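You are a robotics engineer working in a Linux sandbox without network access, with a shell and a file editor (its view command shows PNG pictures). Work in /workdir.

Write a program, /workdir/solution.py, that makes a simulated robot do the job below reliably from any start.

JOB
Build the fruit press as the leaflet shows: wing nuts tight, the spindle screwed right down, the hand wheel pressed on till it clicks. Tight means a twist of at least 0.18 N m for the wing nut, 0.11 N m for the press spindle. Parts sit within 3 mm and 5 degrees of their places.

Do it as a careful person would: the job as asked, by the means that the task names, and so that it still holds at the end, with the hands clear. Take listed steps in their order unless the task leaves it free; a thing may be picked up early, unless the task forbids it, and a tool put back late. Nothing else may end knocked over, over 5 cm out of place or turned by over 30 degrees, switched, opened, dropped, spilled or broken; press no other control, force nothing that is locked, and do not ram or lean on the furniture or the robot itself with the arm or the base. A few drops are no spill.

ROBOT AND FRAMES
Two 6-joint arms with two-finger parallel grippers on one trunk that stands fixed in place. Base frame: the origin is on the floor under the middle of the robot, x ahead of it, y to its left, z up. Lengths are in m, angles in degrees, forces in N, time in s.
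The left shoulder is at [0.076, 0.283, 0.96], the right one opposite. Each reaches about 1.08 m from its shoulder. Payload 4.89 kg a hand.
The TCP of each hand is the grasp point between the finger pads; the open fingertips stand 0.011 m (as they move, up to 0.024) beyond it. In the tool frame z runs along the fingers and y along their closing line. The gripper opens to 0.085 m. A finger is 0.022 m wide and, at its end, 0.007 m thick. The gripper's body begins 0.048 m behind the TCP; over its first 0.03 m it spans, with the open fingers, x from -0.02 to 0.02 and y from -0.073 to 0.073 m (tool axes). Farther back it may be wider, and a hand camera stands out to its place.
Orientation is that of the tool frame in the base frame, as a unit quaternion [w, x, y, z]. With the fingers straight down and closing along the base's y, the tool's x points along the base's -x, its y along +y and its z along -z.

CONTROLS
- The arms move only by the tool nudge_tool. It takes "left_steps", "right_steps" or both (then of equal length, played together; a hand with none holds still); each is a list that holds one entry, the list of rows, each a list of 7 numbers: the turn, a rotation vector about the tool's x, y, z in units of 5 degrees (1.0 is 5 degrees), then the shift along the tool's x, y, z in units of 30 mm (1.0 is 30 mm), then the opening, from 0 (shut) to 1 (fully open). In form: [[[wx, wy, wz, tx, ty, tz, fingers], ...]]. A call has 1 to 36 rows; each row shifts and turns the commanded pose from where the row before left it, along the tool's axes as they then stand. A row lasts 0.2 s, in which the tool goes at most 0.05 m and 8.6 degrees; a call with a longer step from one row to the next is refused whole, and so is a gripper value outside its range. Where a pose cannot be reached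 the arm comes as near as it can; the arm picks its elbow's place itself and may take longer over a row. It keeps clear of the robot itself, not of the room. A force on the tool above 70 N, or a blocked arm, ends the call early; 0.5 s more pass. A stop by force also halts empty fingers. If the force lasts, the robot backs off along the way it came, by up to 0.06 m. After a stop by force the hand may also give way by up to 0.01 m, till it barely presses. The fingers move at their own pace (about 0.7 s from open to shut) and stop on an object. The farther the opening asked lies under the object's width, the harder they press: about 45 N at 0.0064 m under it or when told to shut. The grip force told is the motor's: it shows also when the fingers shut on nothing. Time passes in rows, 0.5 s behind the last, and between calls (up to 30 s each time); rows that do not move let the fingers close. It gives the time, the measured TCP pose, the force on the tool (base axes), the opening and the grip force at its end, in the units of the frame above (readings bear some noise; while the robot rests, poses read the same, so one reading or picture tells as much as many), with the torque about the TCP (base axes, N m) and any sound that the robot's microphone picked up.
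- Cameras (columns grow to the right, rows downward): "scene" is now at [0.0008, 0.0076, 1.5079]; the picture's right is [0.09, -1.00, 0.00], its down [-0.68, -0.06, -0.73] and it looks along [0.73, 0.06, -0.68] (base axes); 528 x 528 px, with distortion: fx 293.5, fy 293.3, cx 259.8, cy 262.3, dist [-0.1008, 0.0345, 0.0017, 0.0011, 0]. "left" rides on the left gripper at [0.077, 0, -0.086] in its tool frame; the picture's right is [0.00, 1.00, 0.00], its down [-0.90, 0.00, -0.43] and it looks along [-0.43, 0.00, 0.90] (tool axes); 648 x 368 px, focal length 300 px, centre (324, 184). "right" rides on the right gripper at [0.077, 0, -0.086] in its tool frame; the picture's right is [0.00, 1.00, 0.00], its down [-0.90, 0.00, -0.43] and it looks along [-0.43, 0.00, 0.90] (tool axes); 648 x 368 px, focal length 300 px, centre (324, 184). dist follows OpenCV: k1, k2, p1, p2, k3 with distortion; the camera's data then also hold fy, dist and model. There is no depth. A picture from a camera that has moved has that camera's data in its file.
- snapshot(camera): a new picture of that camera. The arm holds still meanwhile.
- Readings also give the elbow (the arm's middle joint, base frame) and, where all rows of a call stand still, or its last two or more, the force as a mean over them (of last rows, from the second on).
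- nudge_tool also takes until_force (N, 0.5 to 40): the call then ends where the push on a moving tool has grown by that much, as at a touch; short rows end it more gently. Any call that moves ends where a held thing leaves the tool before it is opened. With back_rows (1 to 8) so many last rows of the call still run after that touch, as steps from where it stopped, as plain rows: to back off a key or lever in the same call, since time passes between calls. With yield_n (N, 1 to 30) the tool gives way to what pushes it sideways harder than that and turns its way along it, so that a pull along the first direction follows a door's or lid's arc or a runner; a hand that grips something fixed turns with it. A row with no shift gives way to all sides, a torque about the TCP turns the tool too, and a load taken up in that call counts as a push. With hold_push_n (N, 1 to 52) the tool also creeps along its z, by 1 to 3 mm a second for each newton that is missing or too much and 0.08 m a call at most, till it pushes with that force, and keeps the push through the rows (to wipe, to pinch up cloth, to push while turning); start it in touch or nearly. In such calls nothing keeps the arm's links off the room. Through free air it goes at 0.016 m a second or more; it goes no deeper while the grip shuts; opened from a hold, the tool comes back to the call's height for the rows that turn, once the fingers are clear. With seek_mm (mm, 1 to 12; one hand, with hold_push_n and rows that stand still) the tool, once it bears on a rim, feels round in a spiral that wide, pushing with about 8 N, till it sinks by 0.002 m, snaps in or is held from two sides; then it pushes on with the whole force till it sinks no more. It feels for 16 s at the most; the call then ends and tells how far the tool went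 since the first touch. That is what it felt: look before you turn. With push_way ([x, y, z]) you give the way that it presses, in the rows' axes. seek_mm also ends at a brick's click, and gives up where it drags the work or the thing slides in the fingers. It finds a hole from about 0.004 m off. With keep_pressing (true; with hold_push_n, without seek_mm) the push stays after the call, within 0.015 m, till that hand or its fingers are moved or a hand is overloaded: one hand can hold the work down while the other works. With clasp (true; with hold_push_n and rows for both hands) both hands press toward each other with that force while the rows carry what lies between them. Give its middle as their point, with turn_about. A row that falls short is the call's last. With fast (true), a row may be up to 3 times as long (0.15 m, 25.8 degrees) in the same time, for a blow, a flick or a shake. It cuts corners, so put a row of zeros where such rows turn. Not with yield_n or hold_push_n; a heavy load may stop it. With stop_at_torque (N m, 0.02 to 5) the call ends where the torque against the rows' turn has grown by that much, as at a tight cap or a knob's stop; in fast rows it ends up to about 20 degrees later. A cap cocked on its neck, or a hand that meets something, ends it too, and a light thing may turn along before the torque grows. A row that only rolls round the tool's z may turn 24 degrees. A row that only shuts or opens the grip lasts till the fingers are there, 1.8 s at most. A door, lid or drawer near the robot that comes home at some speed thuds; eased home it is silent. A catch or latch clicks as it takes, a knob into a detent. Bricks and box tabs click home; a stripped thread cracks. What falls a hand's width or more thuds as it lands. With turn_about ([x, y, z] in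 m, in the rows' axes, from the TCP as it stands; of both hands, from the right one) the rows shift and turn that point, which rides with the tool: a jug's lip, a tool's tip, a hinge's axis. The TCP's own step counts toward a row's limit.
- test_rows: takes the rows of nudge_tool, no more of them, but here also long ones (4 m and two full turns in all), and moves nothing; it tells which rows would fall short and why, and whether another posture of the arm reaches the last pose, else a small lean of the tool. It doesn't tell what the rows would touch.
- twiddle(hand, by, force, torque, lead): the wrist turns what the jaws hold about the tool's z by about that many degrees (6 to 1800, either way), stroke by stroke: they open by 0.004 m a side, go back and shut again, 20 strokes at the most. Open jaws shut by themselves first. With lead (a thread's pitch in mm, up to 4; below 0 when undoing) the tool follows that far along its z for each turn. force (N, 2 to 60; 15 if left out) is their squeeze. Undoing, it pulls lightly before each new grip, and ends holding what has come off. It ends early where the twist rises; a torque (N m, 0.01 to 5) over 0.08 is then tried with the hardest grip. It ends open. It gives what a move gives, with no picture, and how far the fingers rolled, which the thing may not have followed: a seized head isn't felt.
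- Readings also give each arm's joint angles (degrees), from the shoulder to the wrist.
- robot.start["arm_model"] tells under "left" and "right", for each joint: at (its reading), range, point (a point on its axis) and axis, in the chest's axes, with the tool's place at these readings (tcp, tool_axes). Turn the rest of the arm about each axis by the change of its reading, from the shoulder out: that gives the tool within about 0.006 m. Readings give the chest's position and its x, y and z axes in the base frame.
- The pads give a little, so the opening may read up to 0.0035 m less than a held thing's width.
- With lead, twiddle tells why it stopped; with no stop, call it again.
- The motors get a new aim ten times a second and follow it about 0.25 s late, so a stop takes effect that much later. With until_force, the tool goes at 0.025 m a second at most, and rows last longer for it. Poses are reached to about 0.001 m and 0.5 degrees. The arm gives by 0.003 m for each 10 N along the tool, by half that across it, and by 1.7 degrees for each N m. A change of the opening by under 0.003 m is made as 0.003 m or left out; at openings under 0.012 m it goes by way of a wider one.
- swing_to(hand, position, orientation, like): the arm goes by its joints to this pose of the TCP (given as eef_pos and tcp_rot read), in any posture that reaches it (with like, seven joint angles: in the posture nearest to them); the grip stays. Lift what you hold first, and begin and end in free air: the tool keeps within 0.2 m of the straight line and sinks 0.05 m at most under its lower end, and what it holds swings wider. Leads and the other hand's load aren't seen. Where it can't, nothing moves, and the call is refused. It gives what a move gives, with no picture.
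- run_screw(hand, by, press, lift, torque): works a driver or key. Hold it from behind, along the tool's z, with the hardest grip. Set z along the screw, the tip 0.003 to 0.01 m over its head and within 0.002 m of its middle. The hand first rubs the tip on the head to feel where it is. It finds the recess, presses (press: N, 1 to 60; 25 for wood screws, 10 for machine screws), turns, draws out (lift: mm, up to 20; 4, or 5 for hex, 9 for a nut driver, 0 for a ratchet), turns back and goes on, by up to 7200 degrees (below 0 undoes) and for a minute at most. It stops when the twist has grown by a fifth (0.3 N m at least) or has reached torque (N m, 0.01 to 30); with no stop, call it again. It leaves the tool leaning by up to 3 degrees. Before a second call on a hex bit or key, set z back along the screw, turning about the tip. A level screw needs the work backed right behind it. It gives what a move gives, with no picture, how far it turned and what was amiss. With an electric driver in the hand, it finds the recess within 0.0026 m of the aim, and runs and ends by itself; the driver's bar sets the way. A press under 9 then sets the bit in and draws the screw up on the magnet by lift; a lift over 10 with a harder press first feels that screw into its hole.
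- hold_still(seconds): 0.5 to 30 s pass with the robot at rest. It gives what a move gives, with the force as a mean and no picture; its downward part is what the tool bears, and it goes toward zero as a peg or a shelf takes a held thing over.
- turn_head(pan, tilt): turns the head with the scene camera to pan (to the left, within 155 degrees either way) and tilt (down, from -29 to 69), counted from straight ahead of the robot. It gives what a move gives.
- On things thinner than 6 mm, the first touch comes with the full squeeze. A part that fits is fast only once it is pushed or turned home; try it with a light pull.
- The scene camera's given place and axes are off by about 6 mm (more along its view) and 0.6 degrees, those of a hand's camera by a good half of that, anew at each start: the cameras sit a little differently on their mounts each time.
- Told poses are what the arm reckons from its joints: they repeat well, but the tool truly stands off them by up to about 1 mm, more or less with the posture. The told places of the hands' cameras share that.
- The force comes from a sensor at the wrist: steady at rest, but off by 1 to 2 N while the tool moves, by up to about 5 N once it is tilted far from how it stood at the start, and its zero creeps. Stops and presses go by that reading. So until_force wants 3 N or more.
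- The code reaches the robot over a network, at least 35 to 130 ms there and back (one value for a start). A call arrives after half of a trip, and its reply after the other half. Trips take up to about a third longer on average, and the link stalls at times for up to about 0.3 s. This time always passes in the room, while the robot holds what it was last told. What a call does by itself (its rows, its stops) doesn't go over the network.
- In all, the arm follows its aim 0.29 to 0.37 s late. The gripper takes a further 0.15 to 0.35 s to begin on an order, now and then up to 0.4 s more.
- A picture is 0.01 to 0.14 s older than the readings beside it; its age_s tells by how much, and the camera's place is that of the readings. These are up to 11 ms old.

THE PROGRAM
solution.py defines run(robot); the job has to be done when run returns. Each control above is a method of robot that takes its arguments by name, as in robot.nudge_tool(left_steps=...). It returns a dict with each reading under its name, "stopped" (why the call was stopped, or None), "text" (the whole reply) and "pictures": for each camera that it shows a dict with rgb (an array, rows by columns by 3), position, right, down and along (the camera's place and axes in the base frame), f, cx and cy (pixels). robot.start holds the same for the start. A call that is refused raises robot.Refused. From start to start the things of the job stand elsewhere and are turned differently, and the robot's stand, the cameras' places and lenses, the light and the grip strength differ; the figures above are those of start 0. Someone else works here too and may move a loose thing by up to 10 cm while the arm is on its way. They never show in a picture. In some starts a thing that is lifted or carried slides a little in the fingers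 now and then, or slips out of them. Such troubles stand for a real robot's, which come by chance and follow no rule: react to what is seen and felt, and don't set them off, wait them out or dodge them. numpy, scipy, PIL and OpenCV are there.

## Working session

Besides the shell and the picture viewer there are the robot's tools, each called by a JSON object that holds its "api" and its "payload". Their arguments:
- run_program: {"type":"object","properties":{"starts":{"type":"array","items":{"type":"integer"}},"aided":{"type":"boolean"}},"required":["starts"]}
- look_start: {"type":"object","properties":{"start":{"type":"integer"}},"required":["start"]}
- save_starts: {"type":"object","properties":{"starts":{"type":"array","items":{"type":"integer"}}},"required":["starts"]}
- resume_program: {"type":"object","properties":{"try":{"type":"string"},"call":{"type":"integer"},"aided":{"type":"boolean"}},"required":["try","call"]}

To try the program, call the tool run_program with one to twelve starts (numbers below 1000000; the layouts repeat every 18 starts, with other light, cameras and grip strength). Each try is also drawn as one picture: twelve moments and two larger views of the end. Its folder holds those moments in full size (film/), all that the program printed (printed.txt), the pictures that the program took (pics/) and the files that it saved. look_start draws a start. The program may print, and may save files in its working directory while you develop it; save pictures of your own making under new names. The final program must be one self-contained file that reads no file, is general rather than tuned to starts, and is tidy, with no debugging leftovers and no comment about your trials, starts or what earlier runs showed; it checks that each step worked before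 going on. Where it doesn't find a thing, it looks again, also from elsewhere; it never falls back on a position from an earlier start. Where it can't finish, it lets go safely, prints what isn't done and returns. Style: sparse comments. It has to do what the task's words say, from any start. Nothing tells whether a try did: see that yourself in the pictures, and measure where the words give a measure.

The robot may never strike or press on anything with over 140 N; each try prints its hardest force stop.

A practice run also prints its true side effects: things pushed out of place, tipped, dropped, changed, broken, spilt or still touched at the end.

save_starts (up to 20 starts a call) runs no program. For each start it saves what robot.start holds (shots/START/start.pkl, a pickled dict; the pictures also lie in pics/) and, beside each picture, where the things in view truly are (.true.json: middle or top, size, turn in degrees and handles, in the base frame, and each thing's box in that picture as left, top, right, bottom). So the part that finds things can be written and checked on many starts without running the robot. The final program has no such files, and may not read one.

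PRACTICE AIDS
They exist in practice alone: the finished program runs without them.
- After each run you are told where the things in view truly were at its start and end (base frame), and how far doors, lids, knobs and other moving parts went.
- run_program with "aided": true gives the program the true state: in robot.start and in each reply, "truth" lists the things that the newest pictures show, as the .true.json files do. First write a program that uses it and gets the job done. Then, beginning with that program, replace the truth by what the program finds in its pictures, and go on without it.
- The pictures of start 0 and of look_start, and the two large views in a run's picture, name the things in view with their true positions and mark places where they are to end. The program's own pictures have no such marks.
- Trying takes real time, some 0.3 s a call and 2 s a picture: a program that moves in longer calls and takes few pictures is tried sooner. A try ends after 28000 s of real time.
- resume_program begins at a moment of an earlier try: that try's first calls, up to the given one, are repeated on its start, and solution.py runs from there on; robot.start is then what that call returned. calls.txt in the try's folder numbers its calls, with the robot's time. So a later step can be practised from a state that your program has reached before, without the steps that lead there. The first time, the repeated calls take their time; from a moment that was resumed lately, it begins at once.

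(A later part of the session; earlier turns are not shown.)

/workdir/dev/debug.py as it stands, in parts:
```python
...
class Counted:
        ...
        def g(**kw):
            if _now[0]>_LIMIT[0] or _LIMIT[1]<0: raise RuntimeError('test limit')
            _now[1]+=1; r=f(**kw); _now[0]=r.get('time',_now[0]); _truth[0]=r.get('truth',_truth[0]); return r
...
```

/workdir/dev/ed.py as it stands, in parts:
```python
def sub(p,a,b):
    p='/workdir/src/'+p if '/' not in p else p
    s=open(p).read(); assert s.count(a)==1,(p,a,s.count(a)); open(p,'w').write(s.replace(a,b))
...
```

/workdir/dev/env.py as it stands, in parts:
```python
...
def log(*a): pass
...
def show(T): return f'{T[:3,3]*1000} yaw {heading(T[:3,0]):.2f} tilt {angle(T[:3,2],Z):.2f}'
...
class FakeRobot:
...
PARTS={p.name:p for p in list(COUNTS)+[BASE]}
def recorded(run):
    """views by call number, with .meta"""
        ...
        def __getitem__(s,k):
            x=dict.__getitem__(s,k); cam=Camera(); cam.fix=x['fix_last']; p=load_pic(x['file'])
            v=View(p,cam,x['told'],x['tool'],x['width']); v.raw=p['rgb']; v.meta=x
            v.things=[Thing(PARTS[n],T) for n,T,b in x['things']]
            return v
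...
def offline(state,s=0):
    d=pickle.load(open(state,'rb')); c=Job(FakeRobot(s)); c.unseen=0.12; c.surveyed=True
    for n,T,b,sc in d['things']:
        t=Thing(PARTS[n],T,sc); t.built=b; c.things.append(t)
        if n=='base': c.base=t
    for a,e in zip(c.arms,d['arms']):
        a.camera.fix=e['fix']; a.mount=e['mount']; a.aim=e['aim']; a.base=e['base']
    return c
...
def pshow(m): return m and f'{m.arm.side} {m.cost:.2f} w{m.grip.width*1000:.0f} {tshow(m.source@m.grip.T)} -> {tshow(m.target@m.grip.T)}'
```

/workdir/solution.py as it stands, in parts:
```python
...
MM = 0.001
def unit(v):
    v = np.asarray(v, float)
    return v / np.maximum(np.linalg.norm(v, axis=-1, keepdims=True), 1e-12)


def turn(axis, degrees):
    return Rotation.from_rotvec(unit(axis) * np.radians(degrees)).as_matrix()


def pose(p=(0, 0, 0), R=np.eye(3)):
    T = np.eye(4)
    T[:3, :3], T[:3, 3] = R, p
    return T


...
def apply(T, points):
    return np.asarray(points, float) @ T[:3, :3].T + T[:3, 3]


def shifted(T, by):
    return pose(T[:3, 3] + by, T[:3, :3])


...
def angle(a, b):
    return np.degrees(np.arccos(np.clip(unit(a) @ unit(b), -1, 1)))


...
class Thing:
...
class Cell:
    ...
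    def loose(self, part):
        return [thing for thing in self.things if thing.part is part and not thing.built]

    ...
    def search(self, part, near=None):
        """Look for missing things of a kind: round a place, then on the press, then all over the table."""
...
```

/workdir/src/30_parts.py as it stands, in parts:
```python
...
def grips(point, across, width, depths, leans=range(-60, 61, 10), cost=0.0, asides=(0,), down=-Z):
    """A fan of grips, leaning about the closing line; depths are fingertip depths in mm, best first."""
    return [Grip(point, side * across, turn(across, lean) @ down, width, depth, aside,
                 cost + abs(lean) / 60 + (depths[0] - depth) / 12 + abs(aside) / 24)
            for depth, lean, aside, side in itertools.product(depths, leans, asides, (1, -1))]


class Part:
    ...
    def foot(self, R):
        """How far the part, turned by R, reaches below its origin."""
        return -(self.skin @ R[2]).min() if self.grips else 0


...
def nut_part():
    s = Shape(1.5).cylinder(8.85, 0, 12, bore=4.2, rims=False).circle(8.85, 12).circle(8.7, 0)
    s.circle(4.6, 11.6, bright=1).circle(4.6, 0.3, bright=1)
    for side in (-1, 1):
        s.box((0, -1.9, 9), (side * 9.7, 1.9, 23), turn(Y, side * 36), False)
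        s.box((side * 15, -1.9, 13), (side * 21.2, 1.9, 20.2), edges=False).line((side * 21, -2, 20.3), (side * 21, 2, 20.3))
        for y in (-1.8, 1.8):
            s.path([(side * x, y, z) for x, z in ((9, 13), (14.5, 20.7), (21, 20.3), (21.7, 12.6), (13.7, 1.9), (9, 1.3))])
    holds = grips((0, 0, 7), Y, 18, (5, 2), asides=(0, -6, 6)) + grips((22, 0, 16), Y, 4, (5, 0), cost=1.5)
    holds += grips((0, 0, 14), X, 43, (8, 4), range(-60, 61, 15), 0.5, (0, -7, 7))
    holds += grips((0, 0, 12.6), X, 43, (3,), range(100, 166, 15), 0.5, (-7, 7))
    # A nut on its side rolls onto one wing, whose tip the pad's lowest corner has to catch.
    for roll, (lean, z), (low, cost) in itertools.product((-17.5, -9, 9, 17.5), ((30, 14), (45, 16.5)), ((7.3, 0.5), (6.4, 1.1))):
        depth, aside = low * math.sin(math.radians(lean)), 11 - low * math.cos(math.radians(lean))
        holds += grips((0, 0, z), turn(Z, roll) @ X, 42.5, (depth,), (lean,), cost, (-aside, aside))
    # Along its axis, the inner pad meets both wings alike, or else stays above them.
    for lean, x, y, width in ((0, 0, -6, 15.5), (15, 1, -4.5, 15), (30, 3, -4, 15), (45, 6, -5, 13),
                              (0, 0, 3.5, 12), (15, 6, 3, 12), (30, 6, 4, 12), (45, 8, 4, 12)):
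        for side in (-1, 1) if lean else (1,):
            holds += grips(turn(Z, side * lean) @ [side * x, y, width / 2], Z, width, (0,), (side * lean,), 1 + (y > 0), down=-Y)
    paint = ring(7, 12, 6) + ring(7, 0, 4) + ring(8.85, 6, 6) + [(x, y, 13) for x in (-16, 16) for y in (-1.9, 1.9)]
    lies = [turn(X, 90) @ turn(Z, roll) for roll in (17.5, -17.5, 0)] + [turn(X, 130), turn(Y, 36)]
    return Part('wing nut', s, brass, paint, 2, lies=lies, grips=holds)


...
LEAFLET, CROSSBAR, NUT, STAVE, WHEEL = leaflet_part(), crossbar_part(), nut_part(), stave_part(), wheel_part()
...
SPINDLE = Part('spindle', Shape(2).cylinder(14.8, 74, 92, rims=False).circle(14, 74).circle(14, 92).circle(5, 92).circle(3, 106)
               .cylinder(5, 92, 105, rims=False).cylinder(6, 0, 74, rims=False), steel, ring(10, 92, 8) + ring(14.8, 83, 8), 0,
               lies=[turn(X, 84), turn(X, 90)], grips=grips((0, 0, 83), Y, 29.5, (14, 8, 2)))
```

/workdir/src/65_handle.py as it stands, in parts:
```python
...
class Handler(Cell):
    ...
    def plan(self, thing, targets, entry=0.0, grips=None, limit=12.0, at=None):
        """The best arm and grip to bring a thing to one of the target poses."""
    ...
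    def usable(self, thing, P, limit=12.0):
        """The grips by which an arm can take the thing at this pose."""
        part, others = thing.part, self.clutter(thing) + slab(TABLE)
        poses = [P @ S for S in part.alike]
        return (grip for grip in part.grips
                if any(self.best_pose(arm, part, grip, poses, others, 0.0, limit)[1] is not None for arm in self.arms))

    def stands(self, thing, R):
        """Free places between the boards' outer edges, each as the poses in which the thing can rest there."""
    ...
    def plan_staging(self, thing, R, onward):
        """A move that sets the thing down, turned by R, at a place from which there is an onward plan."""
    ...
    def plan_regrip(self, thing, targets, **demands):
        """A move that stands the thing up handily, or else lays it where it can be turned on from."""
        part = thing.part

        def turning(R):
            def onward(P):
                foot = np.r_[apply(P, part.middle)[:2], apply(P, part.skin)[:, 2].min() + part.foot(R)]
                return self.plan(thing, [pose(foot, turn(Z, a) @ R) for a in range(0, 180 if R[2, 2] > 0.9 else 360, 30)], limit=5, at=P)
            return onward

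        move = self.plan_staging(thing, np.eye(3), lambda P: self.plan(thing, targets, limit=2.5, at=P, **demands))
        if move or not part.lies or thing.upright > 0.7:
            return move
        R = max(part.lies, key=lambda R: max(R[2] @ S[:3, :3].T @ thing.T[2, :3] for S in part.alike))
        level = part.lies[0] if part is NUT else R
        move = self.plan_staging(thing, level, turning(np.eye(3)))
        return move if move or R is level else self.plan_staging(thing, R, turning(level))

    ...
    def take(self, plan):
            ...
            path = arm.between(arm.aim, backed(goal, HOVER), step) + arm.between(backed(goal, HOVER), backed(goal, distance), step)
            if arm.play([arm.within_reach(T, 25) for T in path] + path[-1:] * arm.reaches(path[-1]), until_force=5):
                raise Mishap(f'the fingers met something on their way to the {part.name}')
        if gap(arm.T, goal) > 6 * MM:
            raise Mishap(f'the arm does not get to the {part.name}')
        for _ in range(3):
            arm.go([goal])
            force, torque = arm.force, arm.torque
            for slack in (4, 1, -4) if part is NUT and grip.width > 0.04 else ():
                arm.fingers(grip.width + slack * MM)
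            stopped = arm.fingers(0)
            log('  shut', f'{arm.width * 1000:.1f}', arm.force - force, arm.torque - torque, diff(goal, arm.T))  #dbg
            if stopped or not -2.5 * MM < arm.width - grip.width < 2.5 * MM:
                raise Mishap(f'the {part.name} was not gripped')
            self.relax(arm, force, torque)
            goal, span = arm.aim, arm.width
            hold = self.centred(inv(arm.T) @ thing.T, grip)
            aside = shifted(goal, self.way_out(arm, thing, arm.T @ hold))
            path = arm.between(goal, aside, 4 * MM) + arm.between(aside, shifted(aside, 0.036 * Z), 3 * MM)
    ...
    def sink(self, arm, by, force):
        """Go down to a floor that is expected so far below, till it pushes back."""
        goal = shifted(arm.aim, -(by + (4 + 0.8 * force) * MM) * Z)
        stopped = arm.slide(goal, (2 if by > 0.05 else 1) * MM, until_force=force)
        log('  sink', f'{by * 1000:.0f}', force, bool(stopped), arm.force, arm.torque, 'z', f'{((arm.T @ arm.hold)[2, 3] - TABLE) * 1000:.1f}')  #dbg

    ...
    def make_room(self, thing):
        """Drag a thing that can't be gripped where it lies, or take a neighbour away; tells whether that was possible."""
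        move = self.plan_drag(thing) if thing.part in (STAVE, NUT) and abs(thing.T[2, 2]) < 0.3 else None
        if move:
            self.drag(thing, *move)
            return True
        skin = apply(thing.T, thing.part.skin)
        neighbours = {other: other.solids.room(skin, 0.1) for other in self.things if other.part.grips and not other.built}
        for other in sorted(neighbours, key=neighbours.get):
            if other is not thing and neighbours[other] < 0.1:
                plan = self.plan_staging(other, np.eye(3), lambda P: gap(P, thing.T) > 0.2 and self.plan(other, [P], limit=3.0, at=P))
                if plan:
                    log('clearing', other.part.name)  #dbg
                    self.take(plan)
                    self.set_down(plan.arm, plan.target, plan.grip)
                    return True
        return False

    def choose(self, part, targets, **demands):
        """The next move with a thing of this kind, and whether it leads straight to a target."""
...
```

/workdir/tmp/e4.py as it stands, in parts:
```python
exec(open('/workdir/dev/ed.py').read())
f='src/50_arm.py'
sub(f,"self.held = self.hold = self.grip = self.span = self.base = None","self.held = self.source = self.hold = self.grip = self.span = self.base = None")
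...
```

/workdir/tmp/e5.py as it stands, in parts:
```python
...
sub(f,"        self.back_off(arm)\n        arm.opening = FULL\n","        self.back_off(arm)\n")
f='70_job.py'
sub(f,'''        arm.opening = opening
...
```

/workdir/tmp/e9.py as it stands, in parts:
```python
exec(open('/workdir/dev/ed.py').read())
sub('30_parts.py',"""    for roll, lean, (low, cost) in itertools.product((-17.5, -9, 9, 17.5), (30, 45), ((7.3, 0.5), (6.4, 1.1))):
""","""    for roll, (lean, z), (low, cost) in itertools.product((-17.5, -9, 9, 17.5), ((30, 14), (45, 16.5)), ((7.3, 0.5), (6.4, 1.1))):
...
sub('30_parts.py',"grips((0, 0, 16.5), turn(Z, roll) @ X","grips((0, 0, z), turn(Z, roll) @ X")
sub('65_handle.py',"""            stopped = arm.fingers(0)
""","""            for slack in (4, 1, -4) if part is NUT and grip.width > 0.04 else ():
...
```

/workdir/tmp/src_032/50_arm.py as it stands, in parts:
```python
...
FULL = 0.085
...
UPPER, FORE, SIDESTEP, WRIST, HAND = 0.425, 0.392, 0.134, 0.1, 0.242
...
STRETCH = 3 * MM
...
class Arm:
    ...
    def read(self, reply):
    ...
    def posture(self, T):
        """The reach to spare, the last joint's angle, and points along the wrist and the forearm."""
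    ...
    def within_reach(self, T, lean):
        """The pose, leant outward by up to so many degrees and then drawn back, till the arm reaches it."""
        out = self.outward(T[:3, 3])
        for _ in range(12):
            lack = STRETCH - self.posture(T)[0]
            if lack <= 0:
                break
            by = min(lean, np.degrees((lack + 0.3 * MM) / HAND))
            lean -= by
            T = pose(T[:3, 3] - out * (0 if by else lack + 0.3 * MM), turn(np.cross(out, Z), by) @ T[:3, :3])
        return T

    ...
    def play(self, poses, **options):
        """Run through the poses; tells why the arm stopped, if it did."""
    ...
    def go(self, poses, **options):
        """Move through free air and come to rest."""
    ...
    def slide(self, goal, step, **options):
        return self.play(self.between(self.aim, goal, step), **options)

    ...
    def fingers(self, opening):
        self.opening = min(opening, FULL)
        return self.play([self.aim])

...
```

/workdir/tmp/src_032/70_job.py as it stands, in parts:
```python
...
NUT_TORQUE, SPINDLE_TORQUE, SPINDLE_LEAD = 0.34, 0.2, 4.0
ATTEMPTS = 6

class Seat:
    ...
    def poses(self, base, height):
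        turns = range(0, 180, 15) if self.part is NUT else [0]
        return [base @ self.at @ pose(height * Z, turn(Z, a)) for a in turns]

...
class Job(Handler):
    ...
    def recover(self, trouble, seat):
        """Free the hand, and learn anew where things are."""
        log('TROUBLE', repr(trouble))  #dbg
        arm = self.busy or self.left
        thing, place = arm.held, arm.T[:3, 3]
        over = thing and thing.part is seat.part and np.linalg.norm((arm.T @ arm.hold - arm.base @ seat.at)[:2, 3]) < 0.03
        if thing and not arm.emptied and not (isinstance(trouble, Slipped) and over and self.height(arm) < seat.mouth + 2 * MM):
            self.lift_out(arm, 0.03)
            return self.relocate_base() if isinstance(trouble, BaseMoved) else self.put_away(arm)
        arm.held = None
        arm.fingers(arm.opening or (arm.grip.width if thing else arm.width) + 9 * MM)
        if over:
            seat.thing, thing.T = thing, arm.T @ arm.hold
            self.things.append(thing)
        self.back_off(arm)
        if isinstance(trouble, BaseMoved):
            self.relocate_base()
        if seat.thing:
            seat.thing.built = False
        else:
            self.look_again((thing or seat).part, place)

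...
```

View /workdir/tmp/a.png

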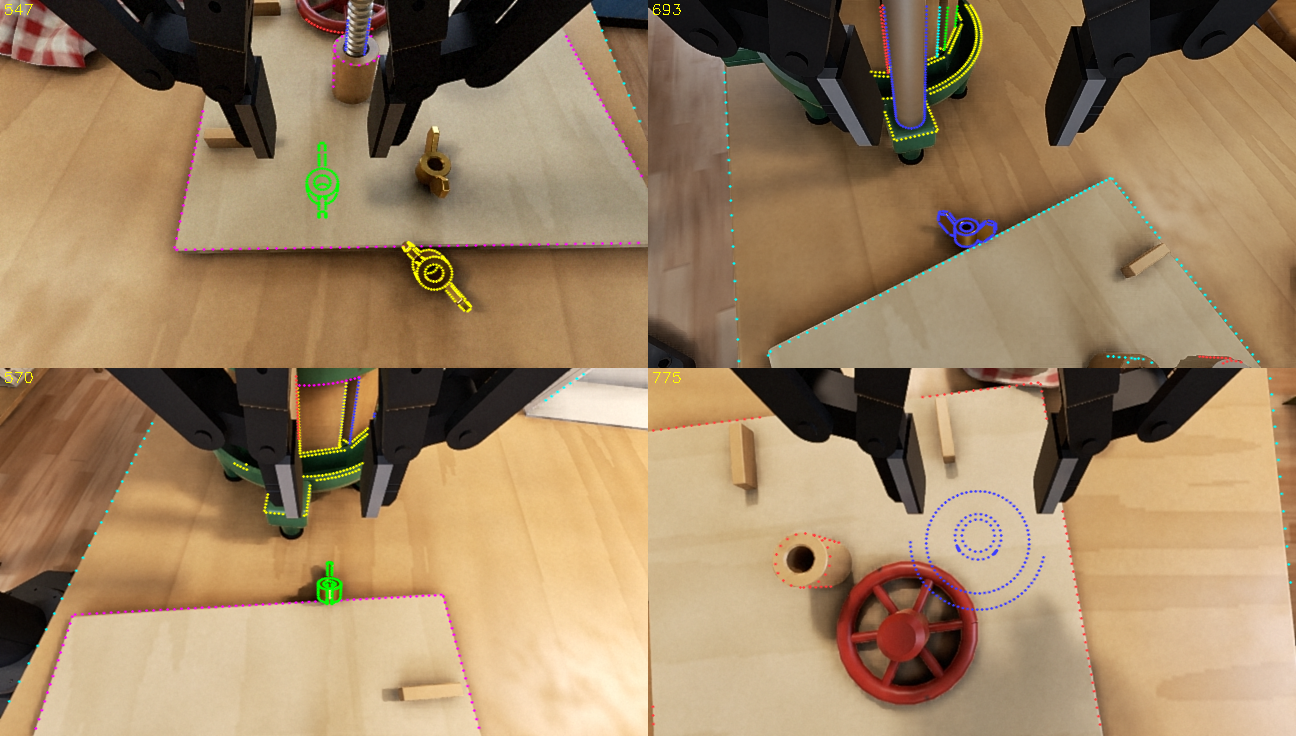

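```bash
cd /workdir; cat > tmp/e10.py <<'E'
exec(open('/workdir/dev/ed.py').read())
sub('50_arm.py',"""            by = min(lean, np.degrees((lack + 0.3 * MM) / HAND))
""","""            if self.posture(shifted(T, -MM * out))[0] < STRETCH - lack:
                T = shifted(T, out * (lack + 0.3 * MM))
                continue
            by = min(lean, np.degrees((lack + 0.3 * MM) / HAND))
""")
sub('50_arm.py','''"""The pose, leant outward by up to so many degrees and then drawn back, till the arm reaches it."""''',
'''"""The pose, leant outward by up to so many degrees and then shifted, till the arm reaches it."""''')
sub('30_parts.py',"""range(100, 166, 15), 0.5, (-7, 7))
""","""range(100, 166, 15), 0.5, (-7, 7))
    holds += grips((0, 0, 4), Y, 18, (4, 1), range(-45, 46, 15), 0.5, down=Z)
""")
sub('30_parts.py',"[turn(X, 130), turn(Y, 36)]","[turn(X, 130), turn(X, 163), turn(Y, 36)]")
sub('65_handle.py',"""            for slack in (4, 1, -4) if part is NUT and grip.width > 0.04 else ():
                arm.fingers(grip.width + slack * MM)
""","""            if part is NUT and grip.width > 0.04:
                # Wing tips spring from pads that come fast or high.
                arm.aim, low = arm.aim, shifted(goal, -MM * Z)
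                arm.go([low])
                for slack in (4, 1, -4):
                    arm.fingers(grip.width + slack * MM)
""".replace("                arm.aim, low = arm.aim, shifted(goal, -MM * Z)\n                arm.go([low])\n","                arm.play([shifted(goal, -MM * Z)])\n"))
sub('65_handle.py',"""        stopped = arm.slide(goal, (2 if by > 0.05 else 1) * MM, until_force=force)
        log('  sink', f'{by * 1000:.0f}', force, bool(stopped), ""","""        arm.slide(goal, (2 if by > 0.05 else 1) * MM, until_force=force)
        log('  sink', f'{by * 1000:.0f}', force, """)
sub('65_handle.py',"if other is not thing and neighbours[other] < 0.1:","if other is not thing and other.part is not SPINDLE and neighbours[other] < 0.1:")
sub('70_job.py',"ATTEMPTS = 6","ATTEMPTS = 10")
sub('70_job.py',"""        log('TROUBLE', repr(trouble))  #dbg
""","""        log('TROUBLE', repr(trouble))  #dbg
        print(f'Trying again: {trouble}.')
""")
E
python tmp/e10.py
cat > tmp/n9.py <<'E'
exec(open('/workdir/dev/env.py').read())
c=offline('runs/032_start18/state_17.pkl',0); c.busy=c.right; c.left.width=c.right.width=FULL
R=recorded('032_start18'); seat=c.seats[17]; meta=dict.__getitem__(R,642); c.things=[]
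for n,T,b in meta['things']:
    t=Thing(PARTS[n],T); t.built=b; c.things.append(t)
    if n=='base': c.base=t
th=c.loose(NUT)[0]; print(show(th.T)); tg=seat.poses(c.base.T,seat.rest)
for k in range(5):
    t0=time.time(); m,d=c.choose(NUT,tg,entry=.0045,grips=seat.grips); print(d,pshow(m),m and show(m.target),f'{time.time()-t0:.0f}s',flush=True)
    if d or not m: break
    th.T=m.target
    if th.T[2,2]<-.9:
        Rr=th.T[:3,:3]; a=unit(np.cross(Z,Rr[:,2])); Rr=turn(a,130-angle(Z,Rr[:,2]))@Rr; floor=apply(th.T,NUT.skin)[:,2].min()
        th.T=pose([*th.T[:2,3],floor+NUT.foot(Rr)],Rr); print('falls',show(th.T))
E
timeout 400 python tmp/n9.py &
cat > tmp/unused.py <<'E'
import ast,collections,re
src=open('/workdir/tmp/final.py').read(); t=ast.parse(src)
loads=collections.Counter([n.id for n in ast.walk(t) if isinstance(n,ast.Name) and isinstance(n.ctx,ast.Load)]+[n.attr for n in ast.walk(t) if isinstance(n,ast.Attribute) and isinstance(n.ctx,ast.Load)])
for n in ast.walk(t):
    if isinstance(n,(ast.FunctionDef,ast.ClassDef)) and not loads[n.name] and not n.name.startswith('__'): print('def',n.name)
    if isinstance(n,ast.Attribute) and isinstance(n.ctx,ast.Store) and not loads[n.attr]: print('attr',n.attr,n.lineno)
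    if isinstance(n,ast.FunctionDef):
        L={x.id for x in ast.walk(n) if isinstance(x,ast.Name) and isinstance(x.ctx,ast.Load)}
        for x in ast.walk(n):
            if isinstance(x,ast.Name) and isinstance(x.ctx,ast.Store) and x.id not in L and x.id!='_': print('local',n.name,x.id)
        for a in n.args.args:
            if a.arg not in L and a.arg!='self': print('arg',n.name,a.arg)
for n in t.body:
    if isinstance(n,ast.Assign):
        for x in ast.walk(n):
            if isinstance(x,ast.Name) and isinstance(x.ctx,ast.Store) and not loads[x.id]: print('const',x.id)
import builtins
defined={n.id for n in ast.walk(t) if isinstance(n,ast.Name) and isinstance(n.ctx,ast.Store)}|{n.name for n in ast.walk(t) if isinstance(n,(ast.FunctionDef,ast.ClassDef,ast.ExceptHandler))}|{a.arg for a in ast.walk(t) if isinstance(a,ast.arg)}|{(a.asname or a.name) for a in ast.walk(t) if isinstance(a,ast.alias)}|set(dir(builtins))
print('undefined',{n.id for n in ast.walk(t) if isinstance(n,ast.Name)}-defined)
print([l for l in src.splitlines() if re.search(r'log\(|dbg|open\(|truth|pickle',l)], 'longest',sorted(map(len,src.splitlines()))[-12:])
E
python dev/build.py; cp solution.py tmp/final.py; python tmp/unused.py; grep -n "#" solution.py | grep -v -- "-----"; wait
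```

```text
2016 lines
def run
undefined set()
[] longest [131, 131, 132, 132, 133, 134, 134, 135, 137, 137, 138, 138]
591:    # A nut on its side rolls onto one wing, whose tip the pad's lowest corner has to catch.
595:    # Along its axis, the inner pad meets both wings alike, or else stays above them.
610:            # For a stave that lies flat: the pads' lowest corners stay 3 mm above what it lies on.
1474:                # Wing tips spring from pads that come fast or high.
[ 954.925  -135.2416  764.1622] yaw -103.87 tilt 154.16
False None None 129s
```

```bash
cd /workdir; cat > tmp/n10.py <<'E'
exec(open('/workdir/tmp/n9.py').read().split("for k in range(5)")[0])
us=list(c.usable(th,th.T)); print([(round(g.width*1000),round(angle(g.T[:3,2],-Z)),round(g.cost,1)) for g in us])
part=NUT; R=max(part.lies, key=lambda R: max(R[2] @ S[:3, :3].T @ th.T[2, :3] for S in part.alike)); print(R[2],th.T[2,:3])
def turning(R):
    def onward(P):
        foot = np.r_[apply(P, part.middle)[:2], apply(P, part.skin)[:, 2].min() + part.foot(R)]
        return c.plan(th, [pose(foot, turn(Z, a) @ R) for a in range(0, 360, 30)], limit=9, at=P)
    return onward
for tilt in (163,150,130):
  for poses in itertools.islice(c.stands(th,turn(X,tilt)),3):
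    for P in poses[::3]:
        m=c.plan(th,[P],grips=us); print(tilt,pshow(m),'|',pshow(turning(NUT.lies[0])(P)))
E
timeout 300 python tmp/n10.py | cut -c1-200 | head -40
```

```text
[ 954.925  -135.2416  764.1622] yaw -103.87 tilt 154.16
[(18, 165, 0.8), (18, 165, 0.8), (18, 165, 0.8), (18, 165, 0.8), (18, 165, 1.0), (18, 165, 1.0), (18, 165, 1.0), (18, 165, 1.0), (18, 150, 1.2), (18, 150, 1.2), (18, 150, 1.2), (18, 150, 1.2)]
[ 0.      0.2924 -0.9563] [ 0.2575 -0.3516 -0.9   ]
163 right 1.89 w18 [948 -135 782] y-98 t21 -> [796 -125 788] y-176 t23 | None
163 right 1.79 w18 [948 -135 782] y82 t21 -> [794 -127 788] y-94 t23 | None
163 right 1.89 w18 [948 -135 782] y-98 t21 -> [781 -125 788] y-176 t23 | None
163 right 1.79 w18 [948 -135 782] y82 t21 -> [779 -127 788] y-94 t23 | None
163 right 1.89 w18 [948 -135 782] y-98 t21 -> [781 -140 788] y-176 t23 | None
163 right 1.79 w18 [948 -135 782] y82 t21 -> [779 -142 788] y-94 t23 | None
150 right 2.32 w18 [948 -135 782] y-98 t21 -> [796 -119 785] y-172 t33 | None
150 right 2.24 w18 [948 -135 782] y82 t21 -> [788 -127 785] y-98 t33 | None
150 right 2.30 w18 [948 -135 782] y-98 t21 -> [796 -148 785] y172 t33 | None
150 None | None
150 right 2.33 w18 [948 -135 782] y-98 t21 -> [781 -119 785] y-172 t33 | None
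150 right 2.24 w18 [948 -135 782] y82 t21 -> [773 -127 785] y-98 t33 | None
150 right 2.31 w18 [948 -135 782] y-98 t21 -> [781 -148 785] y172 t33 | None
150 None | None
150 right 2.32 w18 [948 -135 782] y-98 t21 -> [781 -134 785] y-172 t33 | None
150 right 2.24 w18 [948 -135 782] y82 t21 -> [773 -142 785] y-98 t33 | None
150 right 2.30 w18 [948 -135 782] y-98 t21 -> [781 -163 785] y172 t33 | None
150 None | None
130 None | right 3.75 w12 [801 -148 782] y170 t42 -> [793 -139 785] y-180 t32
130 None | None
130 None | right 4.04 w12 [793 -119 782] y-160 t48 -> [802 -127 788] y180 t13
130 None | right 2.53 w12 [787 -133 782] y-90 t40 -> [813 -132 785] y150 t18
130 None | right 2.72 w12 [787 -148 782] y180 t40 -> [779 -139 785] y-180 t18
130 None | None
130 None | right 3.26 w12 [786 -119 782] y-170 t42 -> [794 -127 786] y180 t2
130 None | right 2.54 w12 [772 -133 782] y-90 t40 -> [798 -132 785] y150 t18
130 None | right 2.71 w12 [787 -163 782] y180 t40 -> [779 -154 785] y-180 t18
130 None | None
130 None | right 3.25 w12 [786 -134 782] y-170 t42 -> [794 -142 786] y180 t2
130 None | right 2.53 w12 [772 -148 782] y-90 t40 -> [792 -139 785] y-150 t17
```

```bash
cd /workdir; cat > tmp/e11.py <<'E'
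exec(open('/workdir/dev/ed.py').read())
sub('65_handle.py',"""        move = self.plan_staging(thing, level, turning(np.eye(3)))
""","""        if part is NUT and R[2, 2] < -0.9:
            # Set down aslant, an upside-down nut tips onto its rim.
            return self.plan_staging(thing, R, lambda P: self.plan(thing, [P], at=P))
        move = self.plan_staging(thing, level, turning(np.eye(3)))
""")
E
python tmp/e11.py; timeout 500 python tmp/n9.py; python dev/build.py; cp solution.py tmp/final.py; python tmp/unused.py; rm -rf tmp/src_033; cp -r src tmp/src_033
```

```text
[ 954.925  -135.2416  764.1622] yaw -103.87 tilt 154.16
False right 2.31 w18 [948 -135 782] y82 t21 -> [773 -138 788] y-154 t23 [ 770.7946 -145.9208  769.8729] yaw 30.00 tilt 163.00 5s
falls [ 770.7946 -145.9208  764.4929] yaw 30.00 tilt 130.00
False right 6.41 w12 [781 -166 782] y-160 t42 -> [763 -159 785] y-180 t32 [ 772.271  -153.3781  758.4404] yaw 0.00 tilt 90.00 7s
False right 3.23 w42 [772 -181 772] y90 t60 -> [729 -166 778] y-168 t30 [ 742.271  -163.4781  750.    ] yaw -60.00 tilt 0.00 3s
True left 0.57 w18 [742 -163 779] y120 t0 -> [849 170 952] y179 t0 [849.4824 169.5123 922.4849] yaw -0.91 tilt 0.02 0s
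2019 lines
def run
undefined set()
[] longest [131, 131, 132, 132, 133, 134, 134, 135, 137, 137, 138, 138]
```

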